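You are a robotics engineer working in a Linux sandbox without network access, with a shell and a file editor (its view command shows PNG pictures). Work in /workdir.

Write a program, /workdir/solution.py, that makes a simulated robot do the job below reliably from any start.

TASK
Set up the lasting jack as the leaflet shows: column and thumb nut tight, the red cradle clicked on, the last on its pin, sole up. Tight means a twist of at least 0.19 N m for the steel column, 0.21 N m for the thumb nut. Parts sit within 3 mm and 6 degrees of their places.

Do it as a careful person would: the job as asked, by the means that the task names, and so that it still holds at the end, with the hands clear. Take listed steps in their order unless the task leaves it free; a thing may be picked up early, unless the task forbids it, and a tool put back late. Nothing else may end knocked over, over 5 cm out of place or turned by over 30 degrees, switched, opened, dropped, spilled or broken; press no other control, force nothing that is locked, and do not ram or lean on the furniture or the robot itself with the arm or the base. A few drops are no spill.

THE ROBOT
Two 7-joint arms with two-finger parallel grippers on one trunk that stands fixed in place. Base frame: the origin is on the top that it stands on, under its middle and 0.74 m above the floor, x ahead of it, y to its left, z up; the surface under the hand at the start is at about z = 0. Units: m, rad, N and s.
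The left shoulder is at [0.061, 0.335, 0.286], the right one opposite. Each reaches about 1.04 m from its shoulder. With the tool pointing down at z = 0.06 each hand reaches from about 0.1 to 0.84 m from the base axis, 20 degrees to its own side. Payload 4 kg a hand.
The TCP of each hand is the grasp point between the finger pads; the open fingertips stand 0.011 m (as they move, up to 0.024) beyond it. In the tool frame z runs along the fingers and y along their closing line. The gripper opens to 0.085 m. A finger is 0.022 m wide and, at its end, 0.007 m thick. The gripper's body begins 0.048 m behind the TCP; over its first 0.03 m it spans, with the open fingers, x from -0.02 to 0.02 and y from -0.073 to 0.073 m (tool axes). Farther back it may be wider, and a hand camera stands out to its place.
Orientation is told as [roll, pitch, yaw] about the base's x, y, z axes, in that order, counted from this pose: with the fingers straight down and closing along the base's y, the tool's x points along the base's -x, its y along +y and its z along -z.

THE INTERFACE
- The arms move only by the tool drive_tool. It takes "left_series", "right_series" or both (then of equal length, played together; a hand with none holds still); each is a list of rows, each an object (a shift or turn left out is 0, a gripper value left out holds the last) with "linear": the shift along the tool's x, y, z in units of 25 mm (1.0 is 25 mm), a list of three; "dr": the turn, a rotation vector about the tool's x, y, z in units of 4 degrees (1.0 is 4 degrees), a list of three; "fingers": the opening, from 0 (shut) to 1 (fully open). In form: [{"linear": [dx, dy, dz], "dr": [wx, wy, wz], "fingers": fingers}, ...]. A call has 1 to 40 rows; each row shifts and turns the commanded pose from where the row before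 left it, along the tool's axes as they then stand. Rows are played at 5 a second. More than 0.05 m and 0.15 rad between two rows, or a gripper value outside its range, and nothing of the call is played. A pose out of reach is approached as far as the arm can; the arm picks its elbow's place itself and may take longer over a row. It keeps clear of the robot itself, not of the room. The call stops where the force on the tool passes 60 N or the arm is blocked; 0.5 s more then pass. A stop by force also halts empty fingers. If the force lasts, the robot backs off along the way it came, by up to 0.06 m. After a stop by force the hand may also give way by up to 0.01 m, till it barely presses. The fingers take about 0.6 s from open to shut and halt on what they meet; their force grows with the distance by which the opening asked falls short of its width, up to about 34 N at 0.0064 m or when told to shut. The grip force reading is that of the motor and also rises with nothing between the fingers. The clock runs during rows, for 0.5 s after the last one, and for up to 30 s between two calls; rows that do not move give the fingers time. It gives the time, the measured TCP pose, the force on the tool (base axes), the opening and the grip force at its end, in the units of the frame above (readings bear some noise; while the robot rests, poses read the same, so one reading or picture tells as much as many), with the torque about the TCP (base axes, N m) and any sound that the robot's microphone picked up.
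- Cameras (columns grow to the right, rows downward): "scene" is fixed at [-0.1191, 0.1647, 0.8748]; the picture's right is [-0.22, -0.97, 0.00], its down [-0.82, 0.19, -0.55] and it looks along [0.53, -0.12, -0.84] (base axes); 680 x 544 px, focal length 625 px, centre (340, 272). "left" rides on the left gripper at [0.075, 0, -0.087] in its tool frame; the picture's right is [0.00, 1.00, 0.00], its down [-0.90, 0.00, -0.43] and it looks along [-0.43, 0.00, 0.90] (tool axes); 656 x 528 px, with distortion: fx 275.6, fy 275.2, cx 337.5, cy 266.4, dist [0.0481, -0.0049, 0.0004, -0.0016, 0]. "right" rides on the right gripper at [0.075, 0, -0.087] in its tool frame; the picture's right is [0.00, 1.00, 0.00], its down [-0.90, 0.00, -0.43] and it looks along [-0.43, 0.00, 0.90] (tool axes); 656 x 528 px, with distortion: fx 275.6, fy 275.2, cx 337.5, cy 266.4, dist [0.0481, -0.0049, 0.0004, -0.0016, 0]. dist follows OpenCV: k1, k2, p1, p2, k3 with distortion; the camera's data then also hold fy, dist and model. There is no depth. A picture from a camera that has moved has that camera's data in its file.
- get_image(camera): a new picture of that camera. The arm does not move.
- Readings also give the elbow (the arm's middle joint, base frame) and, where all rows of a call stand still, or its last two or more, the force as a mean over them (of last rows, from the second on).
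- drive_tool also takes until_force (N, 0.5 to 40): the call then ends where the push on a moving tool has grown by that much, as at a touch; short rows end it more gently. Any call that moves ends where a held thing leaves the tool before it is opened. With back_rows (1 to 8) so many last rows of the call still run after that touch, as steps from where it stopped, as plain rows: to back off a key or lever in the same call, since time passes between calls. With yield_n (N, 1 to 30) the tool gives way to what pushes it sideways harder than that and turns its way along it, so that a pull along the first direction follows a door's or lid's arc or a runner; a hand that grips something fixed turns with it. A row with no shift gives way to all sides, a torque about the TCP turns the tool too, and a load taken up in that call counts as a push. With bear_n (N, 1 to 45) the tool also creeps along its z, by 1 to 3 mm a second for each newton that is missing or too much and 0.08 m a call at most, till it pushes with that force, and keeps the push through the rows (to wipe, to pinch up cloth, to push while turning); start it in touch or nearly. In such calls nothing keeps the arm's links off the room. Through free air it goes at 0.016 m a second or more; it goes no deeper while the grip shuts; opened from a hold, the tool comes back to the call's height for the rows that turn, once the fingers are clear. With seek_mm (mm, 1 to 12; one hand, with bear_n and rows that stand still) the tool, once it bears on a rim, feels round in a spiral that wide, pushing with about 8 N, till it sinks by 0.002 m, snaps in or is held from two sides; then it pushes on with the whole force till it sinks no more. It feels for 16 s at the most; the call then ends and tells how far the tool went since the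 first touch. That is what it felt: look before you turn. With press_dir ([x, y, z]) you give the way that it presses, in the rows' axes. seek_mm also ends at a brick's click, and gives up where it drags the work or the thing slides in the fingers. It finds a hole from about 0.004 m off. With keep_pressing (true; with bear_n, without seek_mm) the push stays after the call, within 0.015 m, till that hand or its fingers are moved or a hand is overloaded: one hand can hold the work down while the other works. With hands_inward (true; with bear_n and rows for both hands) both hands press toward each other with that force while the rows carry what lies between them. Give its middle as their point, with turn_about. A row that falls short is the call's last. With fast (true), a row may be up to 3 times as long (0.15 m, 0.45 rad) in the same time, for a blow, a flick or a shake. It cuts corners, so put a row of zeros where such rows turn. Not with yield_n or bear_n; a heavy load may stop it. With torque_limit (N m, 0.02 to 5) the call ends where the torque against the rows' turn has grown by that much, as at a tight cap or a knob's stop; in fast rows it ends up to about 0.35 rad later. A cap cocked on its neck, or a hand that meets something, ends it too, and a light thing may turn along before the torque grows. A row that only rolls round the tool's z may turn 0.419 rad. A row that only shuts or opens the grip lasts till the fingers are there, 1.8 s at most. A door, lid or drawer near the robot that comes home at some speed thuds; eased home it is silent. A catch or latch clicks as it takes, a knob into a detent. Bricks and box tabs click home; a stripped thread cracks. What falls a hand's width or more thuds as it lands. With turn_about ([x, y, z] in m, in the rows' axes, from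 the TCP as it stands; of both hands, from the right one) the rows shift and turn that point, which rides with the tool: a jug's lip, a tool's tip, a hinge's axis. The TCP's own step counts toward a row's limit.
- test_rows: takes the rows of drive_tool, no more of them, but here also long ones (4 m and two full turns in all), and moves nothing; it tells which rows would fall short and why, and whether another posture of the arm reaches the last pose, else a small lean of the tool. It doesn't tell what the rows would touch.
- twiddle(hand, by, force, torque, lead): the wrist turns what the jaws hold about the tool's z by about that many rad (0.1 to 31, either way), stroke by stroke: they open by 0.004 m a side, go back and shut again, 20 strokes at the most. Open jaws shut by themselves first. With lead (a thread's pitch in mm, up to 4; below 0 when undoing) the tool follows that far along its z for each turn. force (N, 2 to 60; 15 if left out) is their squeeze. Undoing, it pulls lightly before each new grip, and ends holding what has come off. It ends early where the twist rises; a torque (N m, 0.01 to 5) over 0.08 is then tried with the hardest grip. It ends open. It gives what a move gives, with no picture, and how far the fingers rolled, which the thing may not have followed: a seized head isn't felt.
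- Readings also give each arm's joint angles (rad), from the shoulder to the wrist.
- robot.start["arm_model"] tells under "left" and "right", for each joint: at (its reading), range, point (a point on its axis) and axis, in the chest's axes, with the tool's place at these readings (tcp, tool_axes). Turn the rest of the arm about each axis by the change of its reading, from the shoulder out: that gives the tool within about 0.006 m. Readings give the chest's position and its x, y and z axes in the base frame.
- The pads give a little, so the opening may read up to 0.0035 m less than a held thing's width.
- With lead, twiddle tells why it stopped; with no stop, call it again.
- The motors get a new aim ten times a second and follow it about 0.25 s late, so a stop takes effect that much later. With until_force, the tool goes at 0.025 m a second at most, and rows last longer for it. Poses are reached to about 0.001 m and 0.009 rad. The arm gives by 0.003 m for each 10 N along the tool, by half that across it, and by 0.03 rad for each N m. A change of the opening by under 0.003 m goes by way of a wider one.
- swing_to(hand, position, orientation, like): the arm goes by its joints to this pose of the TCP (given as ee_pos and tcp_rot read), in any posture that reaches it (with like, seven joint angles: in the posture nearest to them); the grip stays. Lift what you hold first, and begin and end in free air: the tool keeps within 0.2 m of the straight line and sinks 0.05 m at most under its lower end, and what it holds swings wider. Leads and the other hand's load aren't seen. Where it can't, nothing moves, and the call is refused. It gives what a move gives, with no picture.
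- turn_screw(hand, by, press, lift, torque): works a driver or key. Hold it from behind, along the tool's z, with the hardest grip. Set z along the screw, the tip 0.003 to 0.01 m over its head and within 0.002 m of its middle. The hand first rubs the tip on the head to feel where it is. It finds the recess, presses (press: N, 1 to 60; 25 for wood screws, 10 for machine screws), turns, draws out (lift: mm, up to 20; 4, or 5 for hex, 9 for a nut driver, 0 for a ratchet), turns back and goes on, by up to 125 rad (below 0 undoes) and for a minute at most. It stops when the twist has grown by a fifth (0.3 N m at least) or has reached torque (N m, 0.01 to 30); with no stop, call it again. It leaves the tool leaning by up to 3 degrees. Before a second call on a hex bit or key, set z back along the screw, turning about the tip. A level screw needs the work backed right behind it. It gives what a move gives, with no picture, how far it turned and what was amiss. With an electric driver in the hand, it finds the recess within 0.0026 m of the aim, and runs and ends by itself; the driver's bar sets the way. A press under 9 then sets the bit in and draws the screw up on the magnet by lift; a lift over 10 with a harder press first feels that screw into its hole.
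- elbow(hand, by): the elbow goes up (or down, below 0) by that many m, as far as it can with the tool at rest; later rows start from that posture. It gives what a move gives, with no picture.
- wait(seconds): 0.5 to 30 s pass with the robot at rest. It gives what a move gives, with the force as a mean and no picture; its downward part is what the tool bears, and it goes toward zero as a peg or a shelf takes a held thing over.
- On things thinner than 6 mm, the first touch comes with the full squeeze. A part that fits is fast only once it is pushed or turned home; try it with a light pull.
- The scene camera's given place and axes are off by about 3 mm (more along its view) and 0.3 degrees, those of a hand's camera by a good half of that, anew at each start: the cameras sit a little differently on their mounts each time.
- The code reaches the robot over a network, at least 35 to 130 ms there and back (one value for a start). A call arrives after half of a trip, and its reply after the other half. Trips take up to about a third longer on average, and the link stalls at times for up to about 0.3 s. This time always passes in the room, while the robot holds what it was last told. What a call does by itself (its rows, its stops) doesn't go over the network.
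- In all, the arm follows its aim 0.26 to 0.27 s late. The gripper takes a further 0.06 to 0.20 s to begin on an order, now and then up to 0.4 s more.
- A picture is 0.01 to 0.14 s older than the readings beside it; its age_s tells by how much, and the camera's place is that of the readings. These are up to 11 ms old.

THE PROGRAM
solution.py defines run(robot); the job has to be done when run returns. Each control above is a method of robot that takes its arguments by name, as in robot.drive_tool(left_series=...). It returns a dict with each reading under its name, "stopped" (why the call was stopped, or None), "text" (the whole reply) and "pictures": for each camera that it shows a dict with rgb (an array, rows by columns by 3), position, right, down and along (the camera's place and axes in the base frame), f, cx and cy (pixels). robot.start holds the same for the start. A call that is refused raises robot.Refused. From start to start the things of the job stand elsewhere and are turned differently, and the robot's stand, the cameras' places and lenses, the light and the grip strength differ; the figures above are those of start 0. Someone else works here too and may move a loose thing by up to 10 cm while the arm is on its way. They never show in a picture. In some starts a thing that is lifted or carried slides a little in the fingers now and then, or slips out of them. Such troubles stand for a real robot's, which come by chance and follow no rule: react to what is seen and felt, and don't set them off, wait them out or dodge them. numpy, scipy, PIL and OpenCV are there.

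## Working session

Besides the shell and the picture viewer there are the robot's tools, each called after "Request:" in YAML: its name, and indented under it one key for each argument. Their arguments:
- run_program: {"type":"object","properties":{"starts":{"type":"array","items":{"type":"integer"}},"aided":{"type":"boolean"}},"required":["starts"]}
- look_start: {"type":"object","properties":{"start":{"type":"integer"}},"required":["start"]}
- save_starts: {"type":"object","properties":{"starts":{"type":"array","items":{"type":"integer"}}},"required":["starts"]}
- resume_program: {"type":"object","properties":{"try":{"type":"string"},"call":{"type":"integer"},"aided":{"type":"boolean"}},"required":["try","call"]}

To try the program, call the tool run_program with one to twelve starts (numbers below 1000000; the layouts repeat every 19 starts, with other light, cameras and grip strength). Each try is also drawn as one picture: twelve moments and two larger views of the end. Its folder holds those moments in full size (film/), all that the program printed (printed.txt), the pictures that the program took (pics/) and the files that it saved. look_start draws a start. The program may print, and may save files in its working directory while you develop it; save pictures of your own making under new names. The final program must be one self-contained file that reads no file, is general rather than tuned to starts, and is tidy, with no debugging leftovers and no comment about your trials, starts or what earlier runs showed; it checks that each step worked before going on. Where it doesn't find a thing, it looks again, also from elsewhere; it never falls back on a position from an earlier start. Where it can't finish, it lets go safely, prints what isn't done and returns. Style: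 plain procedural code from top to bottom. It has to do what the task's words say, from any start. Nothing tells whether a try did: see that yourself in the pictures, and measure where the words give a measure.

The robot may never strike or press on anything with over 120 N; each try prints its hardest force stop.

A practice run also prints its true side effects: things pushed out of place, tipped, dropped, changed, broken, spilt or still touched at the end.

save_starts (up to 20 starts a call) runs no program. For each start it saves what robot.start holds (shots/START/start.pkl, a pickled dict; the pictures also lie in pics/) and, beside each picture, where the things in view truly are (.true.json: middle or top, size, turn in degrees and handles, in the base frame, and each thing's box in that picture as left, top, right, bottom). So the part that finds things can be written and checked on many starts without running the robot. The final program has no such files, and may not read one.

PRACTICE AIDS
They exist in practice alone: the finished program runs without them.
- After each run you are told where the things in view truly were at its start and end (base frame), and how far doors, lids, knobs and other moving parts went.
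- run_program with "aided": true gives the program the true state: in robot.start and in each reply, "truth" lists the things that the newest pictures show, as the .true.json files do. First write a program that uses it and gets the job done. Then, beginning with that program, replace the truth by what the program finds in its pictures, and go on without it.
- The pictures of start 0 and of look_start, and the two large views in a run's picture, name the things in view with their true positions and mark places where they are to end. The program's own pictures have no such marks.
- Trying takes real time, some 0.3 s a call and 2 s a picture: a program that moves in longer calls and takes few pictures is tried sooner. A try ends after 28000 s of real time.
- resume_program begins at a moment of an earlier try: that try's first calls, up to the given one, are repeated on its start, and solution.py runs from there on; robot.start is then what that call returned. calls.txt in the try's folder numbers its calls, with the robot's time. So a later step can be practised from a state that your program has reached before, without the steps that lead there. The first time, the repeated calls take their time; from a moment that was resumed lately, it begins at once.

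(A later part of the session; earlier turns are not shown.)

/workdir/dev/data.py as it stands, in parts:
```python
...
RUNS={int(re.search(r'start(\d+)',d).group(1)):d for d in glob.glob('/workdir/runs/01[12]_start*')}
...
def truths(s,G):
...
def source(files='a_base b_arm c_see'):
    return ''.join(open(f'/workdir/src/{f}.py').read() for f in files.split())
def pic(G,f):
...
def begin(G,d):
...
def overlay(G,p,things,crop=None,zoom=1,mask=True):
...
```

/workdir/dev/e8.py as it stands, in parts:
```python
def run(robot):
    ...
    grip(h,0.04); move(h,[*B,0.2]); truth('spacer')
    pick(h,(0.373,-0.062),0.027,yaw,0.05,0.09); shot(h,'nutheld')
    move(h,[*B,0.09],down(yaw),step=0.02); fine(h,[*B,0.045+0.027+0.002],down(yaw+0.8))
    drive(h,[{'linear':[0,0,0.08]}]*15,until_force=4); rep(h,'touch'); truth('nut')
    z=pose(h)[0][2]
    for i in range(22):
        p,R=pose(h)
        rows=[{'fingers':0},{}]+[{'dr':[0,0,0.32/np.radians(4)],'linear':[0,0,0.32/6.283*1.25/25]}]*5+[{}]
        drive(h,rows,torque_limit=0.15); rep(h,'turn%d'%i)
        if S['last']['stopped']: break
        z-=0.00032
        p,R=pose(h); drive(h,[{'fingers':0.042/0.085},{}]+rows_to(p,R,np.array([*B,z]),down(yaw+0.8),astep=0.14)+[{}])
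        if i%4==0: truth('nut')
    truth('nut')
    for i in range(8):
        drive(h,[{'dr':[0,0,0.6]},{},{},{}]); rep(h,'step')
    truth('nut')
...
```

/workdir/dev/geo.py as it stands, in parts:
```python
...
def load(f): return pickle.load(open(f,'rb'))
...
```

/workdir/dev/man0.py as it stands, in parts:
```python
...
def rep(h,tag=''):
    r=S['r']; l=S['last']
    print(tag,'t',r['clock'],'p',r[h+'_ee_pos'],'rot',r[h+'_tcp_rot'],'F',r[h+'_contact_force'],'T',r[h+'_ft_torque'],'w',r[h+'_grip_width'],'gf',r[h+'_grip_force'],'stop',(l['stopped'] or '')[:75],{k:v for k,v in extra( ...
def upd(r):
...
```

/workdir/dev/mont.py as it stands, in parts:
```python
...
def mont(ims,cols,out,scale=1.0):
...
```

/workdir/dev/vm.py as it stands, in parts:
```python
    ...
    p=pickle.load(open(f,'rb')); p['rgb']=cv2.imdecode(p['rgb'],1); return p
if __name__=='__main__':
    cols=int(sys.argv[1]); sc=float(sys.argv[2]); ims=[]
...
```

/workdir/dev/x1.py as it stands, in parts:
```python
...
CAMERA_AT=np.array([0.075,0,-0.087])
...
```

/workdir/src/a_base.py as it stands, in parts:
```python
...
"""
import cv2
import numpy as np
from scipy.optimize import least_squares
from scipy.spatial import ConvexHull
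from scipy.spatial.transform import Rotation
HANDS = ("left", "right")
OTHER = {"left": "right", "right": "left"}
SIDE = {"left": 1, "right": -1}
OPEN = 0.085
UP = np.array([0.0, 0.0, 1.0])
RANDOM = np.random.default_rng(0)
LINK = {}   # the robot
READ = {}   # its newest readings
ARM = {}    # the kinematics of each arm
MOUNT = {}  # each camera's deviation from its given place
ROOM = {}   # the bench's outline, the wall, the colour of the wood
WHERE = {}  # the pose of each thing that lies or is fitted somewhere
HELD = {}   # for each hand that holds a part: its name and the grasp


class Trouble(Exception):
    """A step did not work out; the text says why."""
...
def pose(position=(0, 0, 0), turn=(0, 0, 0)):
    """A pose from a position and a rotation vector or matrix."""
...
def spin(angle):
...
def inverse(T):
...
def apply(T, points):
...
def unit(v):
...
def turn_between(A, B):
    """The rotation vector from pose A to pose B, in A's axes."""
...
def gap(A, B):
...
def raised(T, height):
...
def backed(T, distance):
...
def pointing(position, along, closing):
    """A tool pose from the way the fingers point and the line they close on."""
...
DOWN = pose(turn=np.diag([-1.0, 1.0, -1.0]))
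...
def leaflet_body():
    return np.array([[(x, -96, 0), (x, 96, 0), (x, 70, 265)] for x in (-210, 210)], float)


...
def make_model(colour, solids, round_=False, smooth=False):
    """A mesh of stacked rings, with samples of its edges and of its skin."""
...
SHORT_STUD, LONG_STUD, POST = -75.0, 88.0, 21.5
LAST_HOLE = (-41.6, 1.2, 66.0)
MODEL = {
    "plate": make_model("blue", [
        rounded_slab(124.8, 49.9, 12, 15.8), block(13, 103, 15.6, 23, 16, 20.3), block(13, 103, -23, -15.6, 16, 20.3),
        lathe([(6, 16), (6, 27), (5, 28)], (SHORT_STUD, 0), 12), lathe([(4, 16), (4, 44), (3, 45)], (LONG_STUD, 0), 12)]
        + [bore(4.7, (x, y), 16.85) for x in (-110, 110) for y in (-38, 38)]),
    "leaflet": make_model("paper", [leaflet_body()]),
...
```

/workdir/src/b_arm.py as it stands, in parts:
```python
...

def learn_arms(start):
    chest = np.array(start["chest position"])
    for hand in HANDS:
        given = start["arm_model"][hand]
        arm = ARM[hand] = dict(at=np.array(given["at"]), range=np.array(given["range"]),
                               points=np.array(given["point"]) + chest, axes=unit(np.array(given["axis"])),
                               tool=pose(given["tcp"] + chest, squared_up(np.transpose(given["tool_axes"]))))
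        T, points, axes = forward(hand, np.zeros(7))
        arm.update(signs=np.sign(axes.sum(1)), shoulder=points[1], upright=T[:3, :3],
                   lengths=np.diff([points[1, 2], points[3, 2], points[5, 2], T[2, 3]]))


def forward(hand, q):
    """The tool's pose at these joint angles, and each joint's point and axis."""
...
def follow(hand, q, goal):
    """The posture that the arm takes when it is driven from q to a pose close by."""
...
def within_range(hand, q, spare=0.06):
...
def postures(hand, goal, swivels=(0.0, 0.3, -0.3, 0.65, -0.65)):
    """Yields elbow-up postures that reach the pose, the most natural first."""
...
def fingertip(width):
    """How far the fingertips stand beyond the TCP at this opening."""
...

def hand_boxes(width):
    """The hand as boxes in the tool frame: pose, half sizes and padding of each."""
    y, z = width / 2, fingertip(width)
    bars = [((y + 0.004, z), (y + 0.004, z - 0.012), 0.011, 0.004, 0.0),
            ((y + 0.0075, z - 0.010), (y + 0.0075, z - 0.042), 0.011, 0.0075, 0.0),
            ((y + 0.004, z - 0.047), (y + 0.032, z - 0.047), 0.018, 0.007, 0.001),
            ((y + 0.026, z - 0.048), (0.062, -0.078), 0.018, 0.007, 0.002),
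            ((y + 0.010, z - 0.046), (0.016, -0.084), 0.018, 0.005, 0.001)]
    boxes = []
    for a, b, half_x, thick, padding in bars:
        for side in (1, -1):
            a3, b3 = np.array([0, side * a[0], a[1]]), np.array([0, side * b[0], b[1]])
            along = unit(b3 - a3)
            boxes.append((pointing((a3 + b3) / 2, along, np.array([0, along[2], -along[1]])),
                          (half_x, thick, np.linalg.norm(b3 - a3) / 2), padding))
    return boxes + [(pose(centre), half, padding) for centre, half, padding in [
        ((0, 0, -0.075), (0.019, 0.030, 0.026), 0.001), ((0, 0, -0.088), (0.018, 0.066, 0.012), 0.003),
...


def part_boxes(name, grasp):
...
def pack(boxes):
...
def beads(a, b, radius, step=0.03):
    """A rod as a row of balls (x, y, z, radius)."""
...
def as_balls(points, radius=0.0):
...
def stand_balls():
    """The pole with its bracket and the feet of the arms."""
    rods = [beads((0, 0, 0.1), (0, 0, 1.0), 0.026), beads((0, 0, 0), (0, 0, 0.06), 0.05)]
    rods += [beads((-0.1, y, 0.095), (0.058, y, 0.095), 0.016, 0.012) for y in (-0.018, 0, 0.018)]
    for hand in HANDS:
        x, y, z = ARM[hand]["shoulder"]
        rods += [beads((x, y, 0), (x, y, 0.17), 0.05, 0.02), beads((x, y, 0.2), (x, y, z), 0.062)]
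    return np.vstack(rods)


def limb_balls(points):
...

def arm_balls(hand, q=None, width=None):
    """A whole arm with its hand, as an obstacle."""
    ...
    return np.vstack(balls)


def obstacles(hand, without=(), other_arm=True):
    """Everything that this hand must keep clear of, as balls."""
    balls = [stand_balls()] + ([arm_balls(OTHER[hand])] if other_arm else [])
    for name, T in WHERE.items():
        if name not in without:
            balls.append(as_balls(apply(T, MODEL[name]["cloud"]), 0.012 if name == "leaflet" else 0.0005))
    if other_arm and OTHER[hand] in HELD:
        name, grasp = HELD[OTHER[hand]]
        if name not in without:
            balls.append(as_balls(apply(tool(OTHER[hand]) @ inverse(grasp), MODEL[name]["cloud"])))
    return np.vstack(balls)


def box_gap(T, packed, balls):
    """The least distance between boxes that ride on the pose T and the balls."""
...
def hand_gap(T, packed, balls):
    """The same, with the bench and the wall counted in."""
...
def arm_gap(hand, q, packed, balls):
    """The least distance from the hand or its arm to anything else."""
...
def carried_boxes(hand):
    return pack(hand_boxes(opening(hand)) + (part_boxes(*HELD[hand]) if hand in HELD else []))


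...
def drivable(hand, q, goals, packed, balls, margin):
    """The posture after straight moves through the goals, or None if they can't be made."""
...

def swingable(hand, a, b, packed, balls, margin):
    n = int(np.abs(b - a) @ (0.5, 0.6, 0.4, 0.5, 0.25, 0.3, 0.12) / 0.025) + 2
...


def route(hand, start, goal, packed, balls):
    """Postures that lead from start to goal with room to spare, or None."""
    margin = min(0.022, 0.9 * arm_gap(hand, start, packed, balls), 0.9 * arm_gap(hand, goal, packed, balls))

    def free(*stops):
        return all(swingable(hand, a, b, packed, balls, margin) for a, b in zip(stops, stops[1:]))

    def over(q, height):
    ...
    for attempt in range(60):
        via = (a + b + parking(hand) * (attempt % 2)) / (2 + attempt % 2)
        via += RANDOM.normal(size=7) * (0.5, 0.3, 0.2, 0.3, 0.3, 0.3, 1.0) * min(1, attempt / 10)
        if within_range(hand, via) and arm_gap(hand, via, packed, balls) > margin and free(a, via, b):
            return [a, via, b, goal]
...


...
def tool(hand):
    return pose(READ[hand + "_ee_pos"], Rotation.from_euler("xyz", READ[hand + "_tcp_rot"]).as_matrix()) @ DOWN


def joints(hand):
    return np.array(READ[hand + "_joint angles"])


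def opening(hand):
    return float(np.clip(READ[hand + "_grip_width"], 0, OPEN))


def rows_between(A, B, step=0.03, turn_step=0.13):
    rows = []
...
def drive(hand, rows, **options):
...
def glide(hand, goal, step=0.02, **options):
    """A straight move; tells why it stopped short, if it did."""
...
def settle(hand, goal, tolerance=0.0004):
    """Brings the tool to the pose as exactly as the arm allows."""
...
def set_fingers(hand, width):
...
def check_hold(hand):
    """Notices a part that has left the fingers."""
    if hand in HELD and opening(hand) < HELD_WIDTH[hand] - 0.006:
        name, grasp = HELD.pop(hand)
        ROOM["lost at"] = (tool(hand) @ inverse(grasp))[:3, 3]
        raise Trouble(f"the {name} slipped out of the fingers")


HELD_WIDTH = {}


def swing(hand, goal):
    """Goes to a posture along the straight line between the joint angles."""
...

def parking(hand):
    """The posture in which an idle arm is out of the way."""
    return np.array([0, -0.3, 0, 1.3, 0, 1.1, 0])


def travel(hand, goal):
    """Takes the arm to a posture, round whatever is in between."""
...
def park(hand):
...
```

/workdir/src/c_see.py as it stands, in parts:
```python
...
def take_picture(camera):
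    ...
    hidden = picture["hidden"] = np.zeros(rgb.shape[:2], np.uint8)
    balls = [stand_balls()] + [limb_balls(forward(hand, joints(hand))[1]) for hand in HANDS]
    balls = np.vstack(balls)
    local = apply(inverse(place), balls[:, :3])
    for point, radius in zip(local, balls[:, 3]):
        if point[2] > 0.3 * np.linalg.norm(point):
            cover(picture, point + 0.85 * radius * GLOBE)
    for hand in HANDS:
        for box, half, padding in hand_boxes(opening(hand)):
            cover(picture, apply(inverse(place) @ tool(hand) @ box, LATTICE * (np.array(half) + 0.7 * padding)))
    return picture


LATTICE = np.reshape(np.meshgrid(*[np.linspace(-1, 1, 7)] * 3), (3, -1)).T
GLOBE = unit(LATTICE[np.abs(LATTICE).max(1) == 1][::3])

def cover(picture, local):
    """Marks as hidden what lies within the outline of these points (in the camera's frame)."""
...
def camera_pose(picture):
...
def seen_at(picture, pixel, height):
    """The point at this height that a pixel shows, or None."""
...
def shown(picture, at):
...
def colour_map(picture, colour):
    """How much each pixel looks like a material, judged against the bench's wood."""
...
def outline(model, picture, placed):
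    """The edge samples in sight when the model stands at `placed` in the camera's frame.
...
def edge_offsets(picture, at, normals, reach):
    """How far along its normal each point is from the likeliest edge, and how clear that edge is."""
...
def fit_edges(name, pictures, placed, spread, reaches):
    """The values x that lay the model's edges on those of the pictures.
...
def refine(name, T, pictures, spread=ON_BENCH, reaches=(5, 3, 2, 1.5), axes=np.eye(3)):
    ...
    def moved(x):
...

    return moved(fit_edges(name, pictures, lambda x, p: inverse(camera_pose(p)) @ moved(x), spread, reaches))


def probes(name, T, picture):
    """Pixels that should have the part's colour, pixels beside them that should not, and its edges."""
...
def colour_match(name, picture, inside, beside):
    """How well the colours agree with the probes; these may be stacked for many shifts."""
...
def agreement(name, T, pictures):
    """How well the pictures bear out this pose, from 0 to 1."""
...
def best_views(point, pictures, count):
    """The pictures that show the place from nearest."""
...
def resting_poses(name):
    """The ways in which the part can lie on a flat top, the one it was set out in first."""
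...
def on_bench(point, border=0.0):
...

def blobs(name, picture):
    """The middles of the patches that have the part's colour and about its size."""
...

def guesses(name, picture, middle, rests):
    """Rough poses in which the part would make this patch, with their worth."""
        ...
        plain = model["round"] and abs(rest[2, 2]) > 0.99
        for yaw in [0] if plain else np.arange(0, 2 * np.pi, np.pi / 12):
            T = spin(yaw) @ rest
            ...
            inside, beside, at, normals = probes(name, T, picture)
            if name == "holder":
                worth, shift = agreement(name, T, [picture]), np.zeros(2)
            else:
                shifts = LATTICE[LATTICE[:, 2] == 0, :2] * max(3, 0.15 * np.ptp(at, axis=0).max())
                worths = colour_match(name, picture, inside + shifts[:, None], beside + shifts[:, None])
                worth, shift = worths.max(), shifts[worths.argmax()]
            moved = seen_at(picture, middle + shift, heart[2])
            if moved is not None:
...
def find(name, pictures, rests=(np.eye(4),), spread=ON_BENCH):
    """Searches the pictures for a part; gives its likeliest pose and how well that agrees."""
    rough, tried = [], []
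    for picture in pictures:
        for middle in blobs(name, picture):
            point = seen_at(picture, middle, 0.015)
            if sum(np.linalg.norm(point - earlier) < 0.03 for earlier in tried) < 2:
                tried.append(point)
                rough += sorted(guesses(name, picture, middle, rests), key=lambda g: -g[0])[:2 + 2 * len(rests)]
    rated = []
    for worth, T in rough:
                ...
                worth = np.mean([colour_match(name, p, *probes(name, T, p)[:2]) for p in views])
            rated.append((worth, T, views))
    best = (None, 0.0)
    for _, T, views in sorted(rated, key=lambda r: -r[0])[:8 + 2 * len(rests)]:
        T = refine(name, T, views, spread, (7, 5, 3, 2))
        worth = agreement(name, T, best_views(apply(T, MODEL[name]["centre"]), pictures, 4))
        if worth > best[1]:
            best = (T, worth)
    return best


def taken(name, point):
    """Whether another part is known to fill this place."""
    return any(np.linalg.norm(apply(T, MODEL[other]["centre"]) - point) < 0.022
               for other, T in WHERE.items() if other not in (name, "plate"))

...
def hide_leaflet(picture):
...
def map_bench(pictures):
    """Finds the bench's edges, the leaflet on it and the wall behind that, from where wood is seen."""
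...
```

View /tmp/a.png

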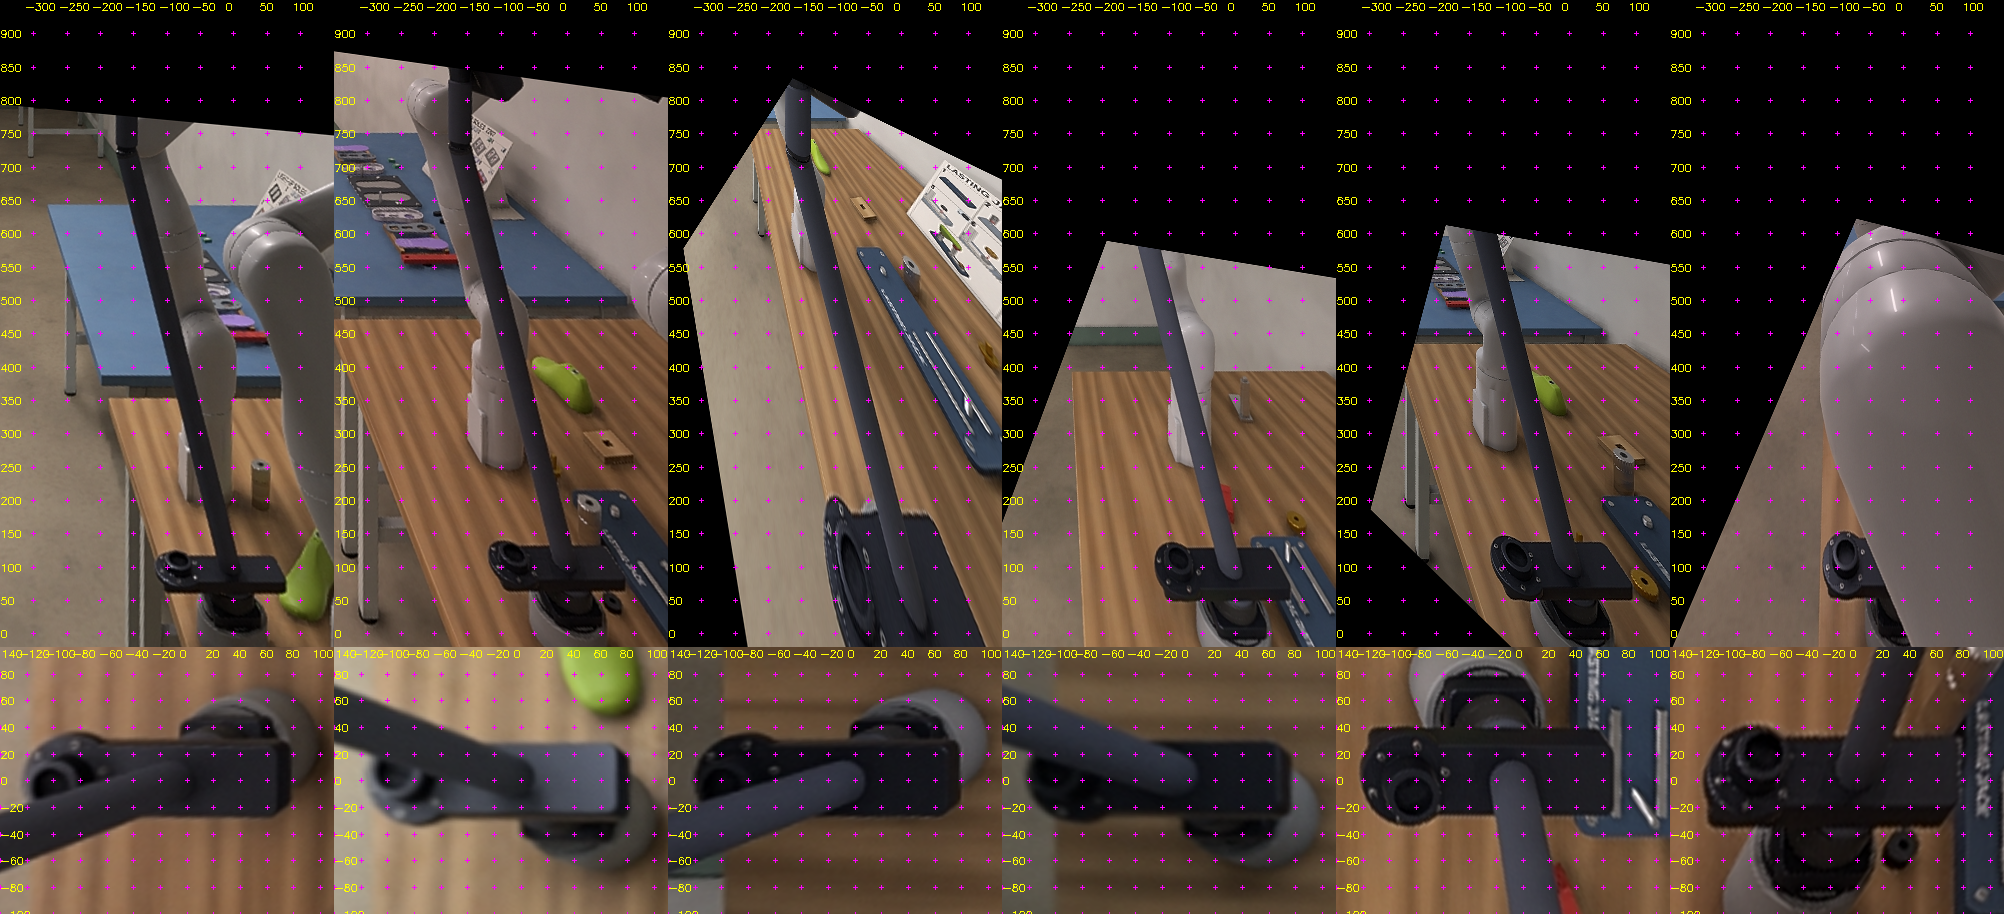

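```bash
cd /workdir; python3 - <<'E'
import re
def sub(f,a,b):
    s=open(f).read(); assert a in s,(f,a); open(f,'w').write(s.replace(a,b,1))
sub('src/b_arm.py','''    rods = [beads((0, 0, 0.1), (0, 0, 1.0), 0.026), beads((0, 0, 0), (0, 0, 0.06), 0.05)]
    rods += [beads((-0.1, y, 0.095), (0.058, y, 0.095), 0.016, 0.012) for y in (-0.018, 0, 0.018)]
''','''    rods = [beads((0, 0, 0), (0, 0, 0.035), 0.048, 0.01), beads((0, 0, 0.09), (-0.16, 0, 0.72), 0.02, 0.02),
            beads((-0.16, 0, 0.72), (-0.16, 0, 0.85), 0.022), beads((-0.17, 0, 0.88), (-0.11, 0, 0.88), 0.075)]
    rods += [beads((-0.105, y, 0.088), (0.06, y, 0.088), 0.014, 0.01) for y in (-0.017, 0, 0.017)]
''')
sub('src/b_arm.py','''        rods += [beads((x, y, 0), (x, y, 0.17), 0.05, 0.02), beads((x, y, 0.2), (x, y, z), 0.062)]''',
'''        rods += [beads((x, y, 0), (x, y, 0.17), 0.05, 0.02), beads((x, y, 0.2), (x, y, z), 0.062),
                 beads((x - 0.022, y, 0), (x - 0.022, y, 0.1), 0.042, 0.02)]''')
sub('src/c_see.py','''    balls = [stand_balls()] + [limb_balls(forward(hand, joints(hand))[1]) for hand in HANDS]
    balls = np.vstack(balls)
''','''    balls = np.vstack([stand_balls()] + [limb_balls(forward(hand, joints(hand))[1]) for hand in HANDS])
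''')
sub('src/c_see.py','point + 0.85 * radius * GLOBE','point + 1.08 * radius * GLOBE')
s=open('src/c_see.py').read()
i=s.index('def blobs('); j=s.index('def guesses(')
s=s[:i]+'''def patches(name, pictures):
    """Patches that have the part's colour and about its size: the two clearest at each place."""
    model, found = MODEL[name], []
    for picture in pictures:
        mask = (colour_map(picture, model["colour"]) > 0.5) & (picture["hidden"] == 0)
        _, _, stats, middles = cv2.connectedComponentsWithStats(mask.astype(np.uint8))
        for (left, top, width, height, area), middle in zip(stats[1:], middles[1:]):
            point = seen_at(picture, middle, 0.015) if area > 8 else None
            if point is None or not on_bench(point, -0.03):
                continue
            scale = np.linalg.norm(point - camera_pose(picture)[:3, 3]) / picture["focal"][0]
            if 0.12 < np.sqrt(area) * scale / model["size"] < 1.5:
                whole = shown(picture, (left - 2, top - 2) + (SQUARE + 1) / 2 * (width + 3, height + 3)).mean()
                found.append((whole ** 4 * np.sqrt(area), point, picture, middle))
    chosen = []
    for patch in sorted(found, key=lambda f: -f[0]):
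        if sum(np.linalg.norm(patch[1] - other[1]) < 0.02 + 0.2 * model["size"] for other in chosen) < 2:
            chosen.append(patch)
    return [(picture, middle) for _, _, picture, middle in chosen]


'''+s[j:]
s=s.replace('''GLOBE = unit(''','''SQUARE = LATTICE[LATTICE[:, 2] == 0, :2]
GLOBE = unit(''')
s=s.replace('''            if name == "holder":
                worth, shift = agreement(name, T, [picture]), np.zeros(2)
            else:
                shifts = LATTICE[LATTICE[:, 2] == 0, :2] * max(3, 0.15 * np.ptp(at, axis=0).max())
                worths = colour_match(name, picture, inside + shifts[:, None], beside + shifts[:, None])
                worth, shift = worths.max(), shifts[worths.argmax()]
''','''            shift = np.zeros(2)
            if name == "holder":
                worth = np.mean(edge_offsets(picture, at, normals, 2.5)[1] * shown(picture, at))
            else:
                for share in (0.2, 0.05):
                    shifts = shift + SQUARE * share * np.ptp(at, axis=0).max()
                    worths = colour_match(name, picture, inside + shifts[:, None], beside + shifts[:, None])
                    worth, shift = worths.max(), shifts[worths.argmax()]
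''')
s=s.replace('''    rough, tried = [], []
    for picture in pictures:
        for middle in blobs(name, picture):
            point = seen_at(picture, middle, 0.015)
            if sum(np.linalg.norm(point - earlier) < 0.03 for earlier in tried) < 2:
                tried.append(point)
                rough += sorted(guesses(name, picture, middle, rests), key=lambda g: -g[0])[:2 + 2 * len(rests)]
''','''    rough = []
    for picture, middle in patches(name, pictures):
        rough += sorted(guesses(name, picture, middle, rests), key=lambda g: -g[0])[:2 + 2 * len(rests)]
''')
s=s.replace('''np.arange(0, 2 * np.pi, np.pi / 12):''','''np.arange(0, np.pi / 2 if name == "holder" else 2 * np.pi, np.pi / 12):''')
s=s.replace('''    """Whether another part is known to fill this place."""
    return any(np.linalg.norm(apply(T, MODEL[other]["centre"]) - point) < 0.022
               for other, T in WHERE.items() if other not in (name, "plate"))''','''    """Whether the robot's stand or another part is known to fill this place."""
    balls = [stand_balls()] + [[np.r_[apply(T, MODEL[other]["centre"]), 0.02]]
                               for other, T in WHERE.items() if other not in (name, "plate")]
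    balls = np.vstack(balls)
    return np.any(np.linalg.norm(balls[:, :3] - point, axis=1) < balls[:, 3])''')
open('src/c_see.py','w').write(s)
E
cat > /tmp/t5.py <<'E'
import sys; sys.path.insert(0,'/workdir/dev')
from data import *
exec(source()); G=globals()
for s in (14,0,3):
    begin(G,RUNS[s]); T=truths(s,G); P=[pic(G,f) for f in sorted(glob.glob(RUNS[s]+'/v*.pkl'))]
    out=[]
    for ry in range(-10,80,4):
        MODEL['leaflet']=make_model('paper',[np.array([[(x,-96,0),(x,96,0),(x,ry,265)] for x in (-210,210)],float)])
        v=[]
        for p in P:
            i,at,n,_=outline(MODEL['leaflet'],p,inverse(camera_pose(p))@T['leaflet']); k=shown(p,at)
            if k.sum(): o,c=edge_offsets(p,at[k],n[k],3); v+=list(c*(abs(o)<2))
        out.append((ry,round(float(np.mean(v)),2)))
    print(out)
E
python3 /tmp/t5.py
```

```text
[(-10, 0.58), (-6, 0.56), (-2, 0.58), (2, 0.57), (6, 0.57), (10, 0.57), (14, 0.57), (18, 0.58), (22, 0.62), (26, 0.64), (30, 0.68), (34, 0.65), (38, 0.7), (42, 0.7), (46, 0.76), (50, 0.76), (54, 0.82), (58, 0.67), (62, 0.66), (66, 0.72), (70, 0.68), (74, 0.69), (78, 0.67)]
[(-10, 0.55), (-6, 0.56), (-2, 0.56), (2, 0.58), (6, 0.56), (10, 0.59), (14, 0.65), (18, 0.67), (22, 0.63), (26, 0.69), (30, 0.72), (34, 0.69), (38, 0.72), (42, 0.76), (46, 0.74), (50, 0.75), (54, 0.82), (58, 0.71), (62, 0.69), (66, 0.69), (70, 0.68), (74, 0.67), (78, 0.68)]
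[(-10, 0.49), (-6, 0.52), (-2, 0.54), (2, 0.54), (6, 0.51), (10, 0.51), (14, 0.53), (18, 0.53), (22, 0.59), (26, 0.61), (30, 0.56), (34, 0.58), (38, 0.58), (42, 0.61), (46, 0.66), (50, 0.66), (54, 0.85), (58, 0.79), (62, 0.71), (66, 0.67), (70, 0.67), (74, 0.64), (78, 0.63)]
```

```bash
cd /workdir; sed -i 's/(x, 70, 265)/(x, 55, 265)/' src/a_base.py; cat > /tmp/t3.py <<'E'
import sys,os; os.environ['OMP_NUM_THREADS']=os.environ['OPENBLAS_NUM_THREADS']='1'; sys.path.insert(0,'/workdir/dev')
from data import *
from mont import mont
exec(source()); G=globals(); cv2.setNumThreads(1)
np.set_printoptions(precision=2,suppress=True,linewidth=200)
for s in map(int,sys.argv[1:]):
    begin(G,RUNS[s]); T=truths(s,G); t0=time.time()
    P=[pic(G,f) for f in sorted(glob.glob(RUNS[s]+'/v*.pkl'))]; line='%2d'%s
    for n in ['plate','leaflet','last','cradle','slide','column','nut','pin','spacer','holder']:
        if n=='leaflet': map_bench(P); U,w=WHERE[n],0
        else: U,w=find(n,P)
        if U is None: line+=' %s NONE'%n; continue
        WHERE[n]=U; a=np.degrees(turn_between(T[n],U)[2]); a=0 if MODEL[n]['round'] else (a+45)%90-45 if n=='holder' else (a+90)%180-90 if n=='cradle' else a
        line+=' %s %.0f/%.0f %.2f%s'%(n[:3],gap(U,T[n])*1000,a,w,'!!' if gap(U,T[n])>0.005 or abs(a)>4 else '')
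    print(line,ROOM['bench'].ravel(),round(time.time()-t0),flush=True)
mont([overlay(G,p,WHERE.items()) for p in P],3,'/tmp/a.png')
E
(python3 /tmp/t3.py 0 1 2 3 4 5 6 > /tmp/o1 2>&1 &  python3 /tmp/t3.py 7 8 9 10 13 14 18 > /tmp/o2 2>&1; wait); cat /tmp/o1 /tmp/o2
```

```text
 0 pla 9/-180 0.36!! lea 37/170 0.00!! las 2/-1 0.78 cra 2/0 0.85 sli 2/-0 0.72 col 2/0 0.52 nut 2/0 0.70 pin 2/0 0.68 spa 1/0 0.54 hol 2/2 0.68 [-0.64 -0.49  0.67  0.36] 23
 1 pla 0/-0 0.49 lea 2/0 0.00 las 1/0 0.75 cra 2/-2 0.76 sli 2/-0 0.77 col 1/0 0.58 nut 0/0 0.69 pin 0/0 0.56 spa 0/0 0.44 hol 1/-0 0.84 [-0.65 -0.37  0.67  0.49] 21
 2 pla 1/0 0.52 lea 1/-0 0.00 las 2/0 0.83 cra 1/-1 0.83 sli 1/0 0.73 col 1/0 0.76 nut 2/0 0.74 pin 1/0 0.55 spa 0/0 0.52 hol 2/0 0.85 [-0.64 -0.36  0.65  0.49] 22
 3 pla 1/0 0.51 lea 5/-1 0.00 las 1/0 0.74 cra 1/-1 0.80 sli 1/0 0.71 col 2/0 0.56 nut 0/0 0.73 pin 3/0 0.57 spa 1/0 0.51 hol 2/1 0.73 [-0.65 -0.35  0.65  0.49] 24
 4 pla 1/-0 0.53 lea 0/-0 0.00 las 1/-0 0.80 cra 1/-1 0.82 sli 1/-0 0.75 col 1/0 0.70 nut 2/0 0.73 pin 2/0 0.73 spa 1/0 0.61 hol 1/0 0.83 [-0.65 -0.36  0.65  0.49] 25
 5 pla 1/0 0.47 lea 5/0 0.00!! las 1/-1 0.72 cra 2/1 0.70 sli 2/-1 0.62 col 2/0 0.51 nut 2/0 0.63 pin 0/0 0.67 spa 2/0 0.59 hol 1/0 0.78 [-0.65 -0.36  0.65  0.5 ] 16
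 6 pla 1/-1 0.47 lea 4/-0 0.00 las 4/-1 0.68 cra 4/-0 0.63 sli 3/0 0.63 col 1/0 0.57 nut 2/0 0.60 pin 2/0 0.49 spa 4/0 0.43 hol 2/1 0.70 [-0.66 -0.37  0.65  0.5 ] 17
 7 pla 5/-2 0.42 lea 3/1 0.00 las 3/-0 0.77 cra 5/-1 0.63!! sli 5/4 0.59!! col 1/0 0.65 nut 1/0 0.65 pin 4/0 0.50 spa 6/0 0.44!! hol 5/3 0.48!! [-0.66 -0.38  0.66  0.51] 23
 8 pla 2/0 0.53 lea 5/-0 0.00!! las 1/-0 0.79 cra 1/0 0.75 sli 0/0 0.73 col 2/0 0.66 nut 1/0 0.72 pin 1/0 0.54 spa 1/0 0.55 hol 15/2 0.37!! [-0.67 -0.36  0.65  0.49] 21
 9 pla 2/0 0.53 lea 1/0 0.00 las 4/-0 0.78 cra 2/-0 0.80 sli 2/1 0.73 col 1/0 0.61 nut 1/0 0.77 pin 1/0 0.51 spa 1/0 0.57 hol 1/1 0.76 [-0.63 -0.36  0.66  0.49] 22
10 pla 3/-0 0.50 lea 2/-0 0.00 las 1/-1 0.72 cra 1/-0 0.82 sli 2/-0 0.71 col 3/0 0.63 nut 1/0 0.69 pin 3/0 0.54 spa 2/0 0.43 hol 2/0 0.64 [-0.65 -0.37  0.66  0.5 ] 22
13 pla 1/-0 0.50 lea 8/-1 0.00!! las 1/-0 0.70 cra 2/0 0.81 sli 1/0 0.71 col 1/0 0.65 nut 1/0 0.70 pin 3/0 0.64 spa 1/0 0.52 hol 1/0 0.69 [-0.65 -0.36  0.65  0.49] 18
14 pla 2/-0 0.50 lea 1/0 0.00 las 1/1 0.67 cra 2/-1 0.78 sli 1/1 0.64 col 1/0 0.73 nut 1/0 0.71 pin 1/0 0.69 spa 1/0 0.54 hol 1/-0 0.81 [-0.65 -0.36  0.65  0.5 ] 20
18 pla 4/-0 0.52 lea 7/1 0.00!! las 3/-0 0.72 cra 5/-1 0.78!! sli 4/2 0.70 col 4/0 0.68 nut 3/0 0.74 pin 4/0 0.55 spa 4/0 0.58 hol 4/1 0.80 [-0.66 -0.37  0.66  0.49] 21
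```

```bash
cd /workdir; cat > dev/ed.py <<'E'
def sub(f,a,b):
    f='/workdir/src/'+f+'.py'; s=open(f).read(); assert s.count(a)==1,(f,s.count(a),a); open(f,'w').write(s.replace(a,b,1))
def setdef(f,name,text):
    import re
    f='/workdir/src/'+f+'.py'; s=open(f).read(); i=s.index('\ndef %s('%name)+1
    m=re.search(r'\n\n\n(?=\S)',s[i:]); j=i+m.start()+1 if m else len(s)
    if not text.strip(): j+=2
    open(f,'w').write(s[:i]+text.lstrip('\n')+s[j:])
E
python3 - <<'E'
import sys; sys.path.insert(0,'/workdir/dev')
from ed import *
setdef('b_arm','swingable','')
sub('b_arm','''    margin = min(0.022, 0.9 * arm_gap(hand, start, packed, balls), 0.9 * arm_gap(hand, goal, packed, balls))

    def free(*stops):
        return all(swingable(hand, a, b, packed, balls, margin) for a, b in zip(stops, stops[1:]))
''','''    ends = [(forward(hand, q)[0], arm_gap(hand, q, packed, balls) - 0.002) for q in (start, goal)]

    def roomy(q):
        T = forward(hand, q)[0]
        return arm_gap(hand, q, packed, balls) >= min([0.022] + [room + 0.15 * gap(T, end) for end, room in ends])

    def free(*stops):
        for a, b in zip(stops, stops[1:]):
            n = int(np.abs(b - a) @ (0.5, 0.6, 0.4, 0.5, 0.25, 0.3, 0.12) / 0.025) + 2
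            if not all(roomy(a + (b - a) * i / n) for i in sorted(range(1, n), key=lambda i: i % 4)):
                return False
        return True
''')
sub('b_arm','arm_gap(hand, via, packed, balls) > margin and','roomy(via) and')
sub('b_arm','''HELD_WIDTH = {}


''','')
sub('b_arm','''    if hand in HELD and opening(hand) < HELD_WIDTH[hand] - 0.006:
        name, grasp = HELD.pop(hand)
        ROOM["lost at"] = (tool(hand) @ inverse(grasp))[:3, 3]
        raise''','''    if hand in HELD and opening(hand) < 0.55 * HELD[hand]["width"]:
        name, where = HELD[hand]["name"], held_pose(hand)
        del HELD[hand]
        MISSING[name] = where[:3, 3] * (1, 1, 0)
        raise''')
sub('b_arm','''    if other_arm and OTHER[hand] in HELD:
        name, grasp = HELD[OTHER[hand]]
        if name not in without:
            balls.append(as_balls(apply(tool(OTHER[hand]) @ inverse(grasp), MODEL[name]["cloud"])))
''','''    if OTHER[hand] in HELD and HELD[OTHER[hand]]["name"] not in without:
        balls.append(as_balls(apply(held_pose(OTHER[hand]), MODEL[HELD[OTHER[hand]]["name"]]["cloud"])))
''')
sub('b_arm','''def obstacles(hand, without=(), other_arm=True):
    """Everything that this hand must keep clear of, as balls."""
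    balls = [stand_balls()] + ([arm_balls(OTHER[hand])] if other_arm else [])
''','''def obstacles(hand, without=(), other_arm=None):
    """Everything that this hand must keep clear of, as balls; the other arm as it stands or as given."""
    balls = [stand_balls(), arm_balls(OTHER[hand]) if other_arm is None else other_arm]
''')
sub('b_arm','''    return pack(hand_boxes(opening(hand)) + (part_boxes(*HELD[hand]) if hand in HELD else []))''',
'''    load = part_boxes(HELD[hand]["name"], HELD[hand]["grasp"]) if hand in HELD else []
    return pack(hand_boxes(opening(hand)) + load)''')
sub('b_arm','''def rows_between(''','''def held_pose(hand):
    return tool(hand) @ inverse(HELD[hand]["grasp"])


def rows_between(''')
sub('b_arm','''def parking(hand):
    """The posture in which an idle arm is out of the way."""
    return np.array([0, -0.3, 0, 1.3, 0, 1.1, 0])


''','')
s=open('/workdir/src/b_arm.py').read().replace('parking(hand)','PARKED'); open('/workdir/src/b_arm.py','w').write(s)
sub('b_arm','''def learn_arms(''','''PARKED = np.array([0, -0.3, 0, 1.3, 0, 1.1, 0])  # the posture in which an idle arm is out of the way


def learn_arms(''')
sub('a_base','''HELD = {}   # for each hand that holds a part: its name and the grasp
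''','''HELD = {}   # for each hand that holds a part: its name, the grasp and its width
MISSING = {}  # parts that are to be searched for, with the place to begin at
DONE = []   # the parts that are fitted and checked
''')
sub('c_see','''    return moved(fit_edges(name, pictures, lambda x, p: inverse(camera_pose(p)) @ moved(x), spread, reaches))
''','''    fitted = moved(fit_edges(name, pictures, lambda x, p: inverse(camera_pose(p)) @ moved(x), spread, reaches))
    return fitted @ spin(-turn_between(T, fitted)[2]) if MODEL[name]["round"] else fitted
''')
sub('c_see','''        T = refine(name, T, views, spread, (7, 5, 3, 2))
        worth = agreement(name, T, best_views(apply(T, MODEL[name]["centre"]), pictures, 4))
        if worth > best[1]:
            best = (T, worth)
    return best
''','''        best = max(best, polished(name, T, pictures, spread), key=lambda b: b[1])
    if best[0] is not None and name in ("plate", "slide", "last"):
        middle = pose(apply(best[0], MODEL[name]["boxes"][0][0][:3, 3]))
        turned = middle @ spin(np.pi) @ inverse(middle) @ best[0]
        best = max(best, polished(name, turned, pictures, spread), key=lambda b: b[1])
    return best


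def polished(name, T, pictures, spread):
    views = best_views(apply(T, MODEL[name]["centre"]), pictures, 4)
    T = refine(name, T, views[:3], spread, (7, 5, 3, 2))
    return T, agreement(name, T, views)
''')
sub('c_see','rated.append((worth, T, views))','rated.append((worth, T))')
sub('c_see','for _, T, views in sorted(rated','for _, T in sorted(rated')
sub('c_see','''            cover(picture, apply(inverse(place) @ tool(hand) @ box, LATTICE * (np.array(half) + 0.7 * padding)))
''','''            cover(picture, apply(inverse(place) @ tool(hand) @ box, LATTICE * (np.array(half) + 0.7 * padding)))
    if "leaflet" in WHERE and not HELD:
        hide_leaflet(picture)
''')
E
cat > src/d_look.py <<'E'


# ---------------------------------------------------------------- looking around

ORDER = ("column", "pin", "slide", "spacer", "nut", "cradle", "last")
SURE = 0.36  # the agreement from which on a pose is believed
SIGHT = unit(np.array([-0.2, 0.0, 1.0]))  # in the tool frame: the middle of the view past the fingers


def leaning(azimuth, tilt, yaw):
    """A tool orientation: pointing down at this yaw, then tilted to point toward the azimuth."""
    return pose(turn=tilt * np.array([np.sin(azimuth), -np.cos(azimuth), 0])) @ spin(yaw) @ DOWN


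ORIENTATIONS = [leaning(azimuth, tilt, yaw) for tilt in (0, 0.45, 0.9)
                for azimuth in np.arange(8 if tilt else 1) * np.pi / 4 for yaw in np.arange(12) * np.pi / 6]


def apart(A, B):
    """The angle between two orientations."""
    return np.arccos(np.clip((np.trace(A[:3, :3].T @ B[:3, :3]) - 1) / 2, -1, 1))


def ready(hand):
    """Gets the other arm out of the way and opens this hand."""
    park(OTHER[hand])
    if opening(hand) < OPEN - 0.003:
        set_fingers(hand, OPEN)


def parked_arm(hand):
    return arm_balls(hand, PARKED, OPEN)


def look(hand, target, distance, cost):
    """A picture of the target from the cheapest orientation that is free to take, or None."""
    balls, packed = obstacles(hand, other_arm=parked_arm(OTHER[hand])), pack(hand_boxes(OPEN))
    screens = balls[(np.linalg.norm(balls[:, :3] - target, axis=1) > 0.05) & (balls[:, 2] > 0.05)]
    for R in sorted(ORIENTATIONS, key=cost):
        sight = R[:3, :3] @ SIGHT
        T = pose(target - distance * sight) @ R @ pose(-CAMERA_AT)
        along = np.clip((target - screens[:, :3]) @ sight, 0, distance)
        if (np.linalg.norm(target - along[:, None] * sight - screens[:, :3], axis=1) - screens[:, 3]).min() < 0.015:
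            continue
        for q in postures(hand, T, (0.0, 0.3, -0.3)):
            if T[2, 3] > 0.14 and arm_gap(hand, q, packed, balls) > 0.03:
                ready(hand)
                travel(hand, q)
                return take_picture(hand)
    return None


def look_again(target, distance, earlier):
    """A picture of the target from a direction unlike those of the earlier ones."""
    sights = [unit(target - camera_pose(picture)[:3, 3]) for picture in earlier]

    def remoteness(hand):
        return (np.linalg.norm(target[:2] - ARM[hand]["shoulder"][:2])
                + 0.25 * (np.abs(joints(hand) - PARKED).max() < 0.15))

    for hand in sorted(HANDS, key=remoteness):
        picture = look(hand, target, distance, lambda R: 0.3 * apart(R, tool(hand)) + 2 * R[2, 2] + sum(
            8 * max(0, 0.6 - np.linalg.norm(R[:3, :3] @ SIGHT - sight)) for sight in sights))
        if picture is not None:
            return [picture]
    return []


def overview(hand, shift=0.0):
    """Pictures of the whole bench from this hand, taken from well above all that can stand on it."""
    ready(hand)
    pictures = []
    for eye, azimuth, tilt, yaw in (((0.48, 0.20, 0.50), -0.13, 0.64, np.pi), ((0.45, 0.14, 0.48), -0.5, 0.17, np.pi),
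                                    ((0.30, 0.14, 0.50), -2.3, 0.15, np.pi), ((0.30, 0.27, 0.50), 1.6, 0.5, 4.2)):
        side = SIDE[hand]
        T = pose((eye[0] - shift, side * (eye[1] - shift), eye[2])) @ leaning(side * azimuth, tilt, side * yaw)
        for q in postures(hand, T @ pose(-CAMERA_AT)):
            travel(hand, q)
            pictures.append(take_picture(hand))
            break
    return pictures


def calibrate(pictures):
    """Fits the plate's pose and the cameras' mounts together."""
    cameras = HANDS + ("scene",)

    def mount(x, camera):
        return pose(*x[3 + 6 * cameras.index(camera):][:6].reshape(2, 3))

    def plate(x):
        return WHERE["plate"] @ pose((x[0], x[1], 0), (0, 0, x[2]))

    spread = np.r_[0.005, 0.005, 0.03, np.repeat([0.002, 0.003, 0.002, 0.003, 0.004, 0.006], 3)]
    x = fit_edges("plate", pictures, lambda x, p: inverse(p["place"] @ mount(x, p["camera"])) @ plate(x),
                  spread, (8, 5, 3, 2, 1.5, 1.5))
    WHERE["plate"] = plate(x)
    MOUNT.update({camera: mount(x, camera) for camera in cameras})


def survey():
    """Finds the plate, the leaflet, the bench's edges and the parts, and calibrates the cameras."""
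    for hand in HANDS:
        glide(hand, raised(tool(hand), max(0.0, 0.36 - tool(hand)[2, 3])), 0.04)
    park("left")
    pictures = [take_picture("scene")]
    for shift in (0.0, 0.06):
        pictures += overview("right", shift) + overview("left", shift)
        T, worth = find("plate", pictures)
        if worth > 0.3:
            break
    else:
        raise Trouble("the plate was not found")
    WHERE["plate"] = T
    map_bench(pictures)

    heading = np.arctan2(T[1, 0], T[0, 0])
    for hand in HANDS:
        for distance, tilt, yaw in ((0.27, 0, -np.pi / 2), (0.3, 0.45, np.pi), (0.27, 0, np.pi / 2)):
            wanted = leaning(-SIDE[hand] * np.pi / 2, tilt, (heading + yaw) % (2 * np.pi))
            picture = look(hand, apply(T, (0, 0, 0.016)), distance, lambda R: apart(R, wanted))
            pictures += [] if picture is None else [picture]
    calibrate(pictures)
    if agreement("plate", WHERE["plate"], pictures[-6:]) < SURE:
        raise Trouble("the plate does not look as expected from close by")

    for name in ("last", "cradle", "slide", "column", "nut", "pin", "spacer", "holder"):
        T, worth = find(name, pictures)
        if worth > SURE:
            WHERE[name] = T
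        elif name != "holder":
            MISSING[name] = apply(WHERE["plate"] if T is None else T, (0, 0, 0))


def review(pictures, but=None):
    """Notes the loose things that the pictures no longer show at their places."""
    for name in ORDER:
        if name in WHERE and name not in DONE and name != but:
            views = best_views(apply(WHERE[name], MODEL[name]["centre"]), pictures, 2)
            views = [p for p in views if shown(p, probes(name, WHERE[name], p)[2]).mean() > 0.9
                     and gap(camera_pose(p), WHERE[name]) < 0.45]
            if views and max(colour_match(name, p, *probes(name, WHERE[name], p)[:2]) for p in views) < 0.1:
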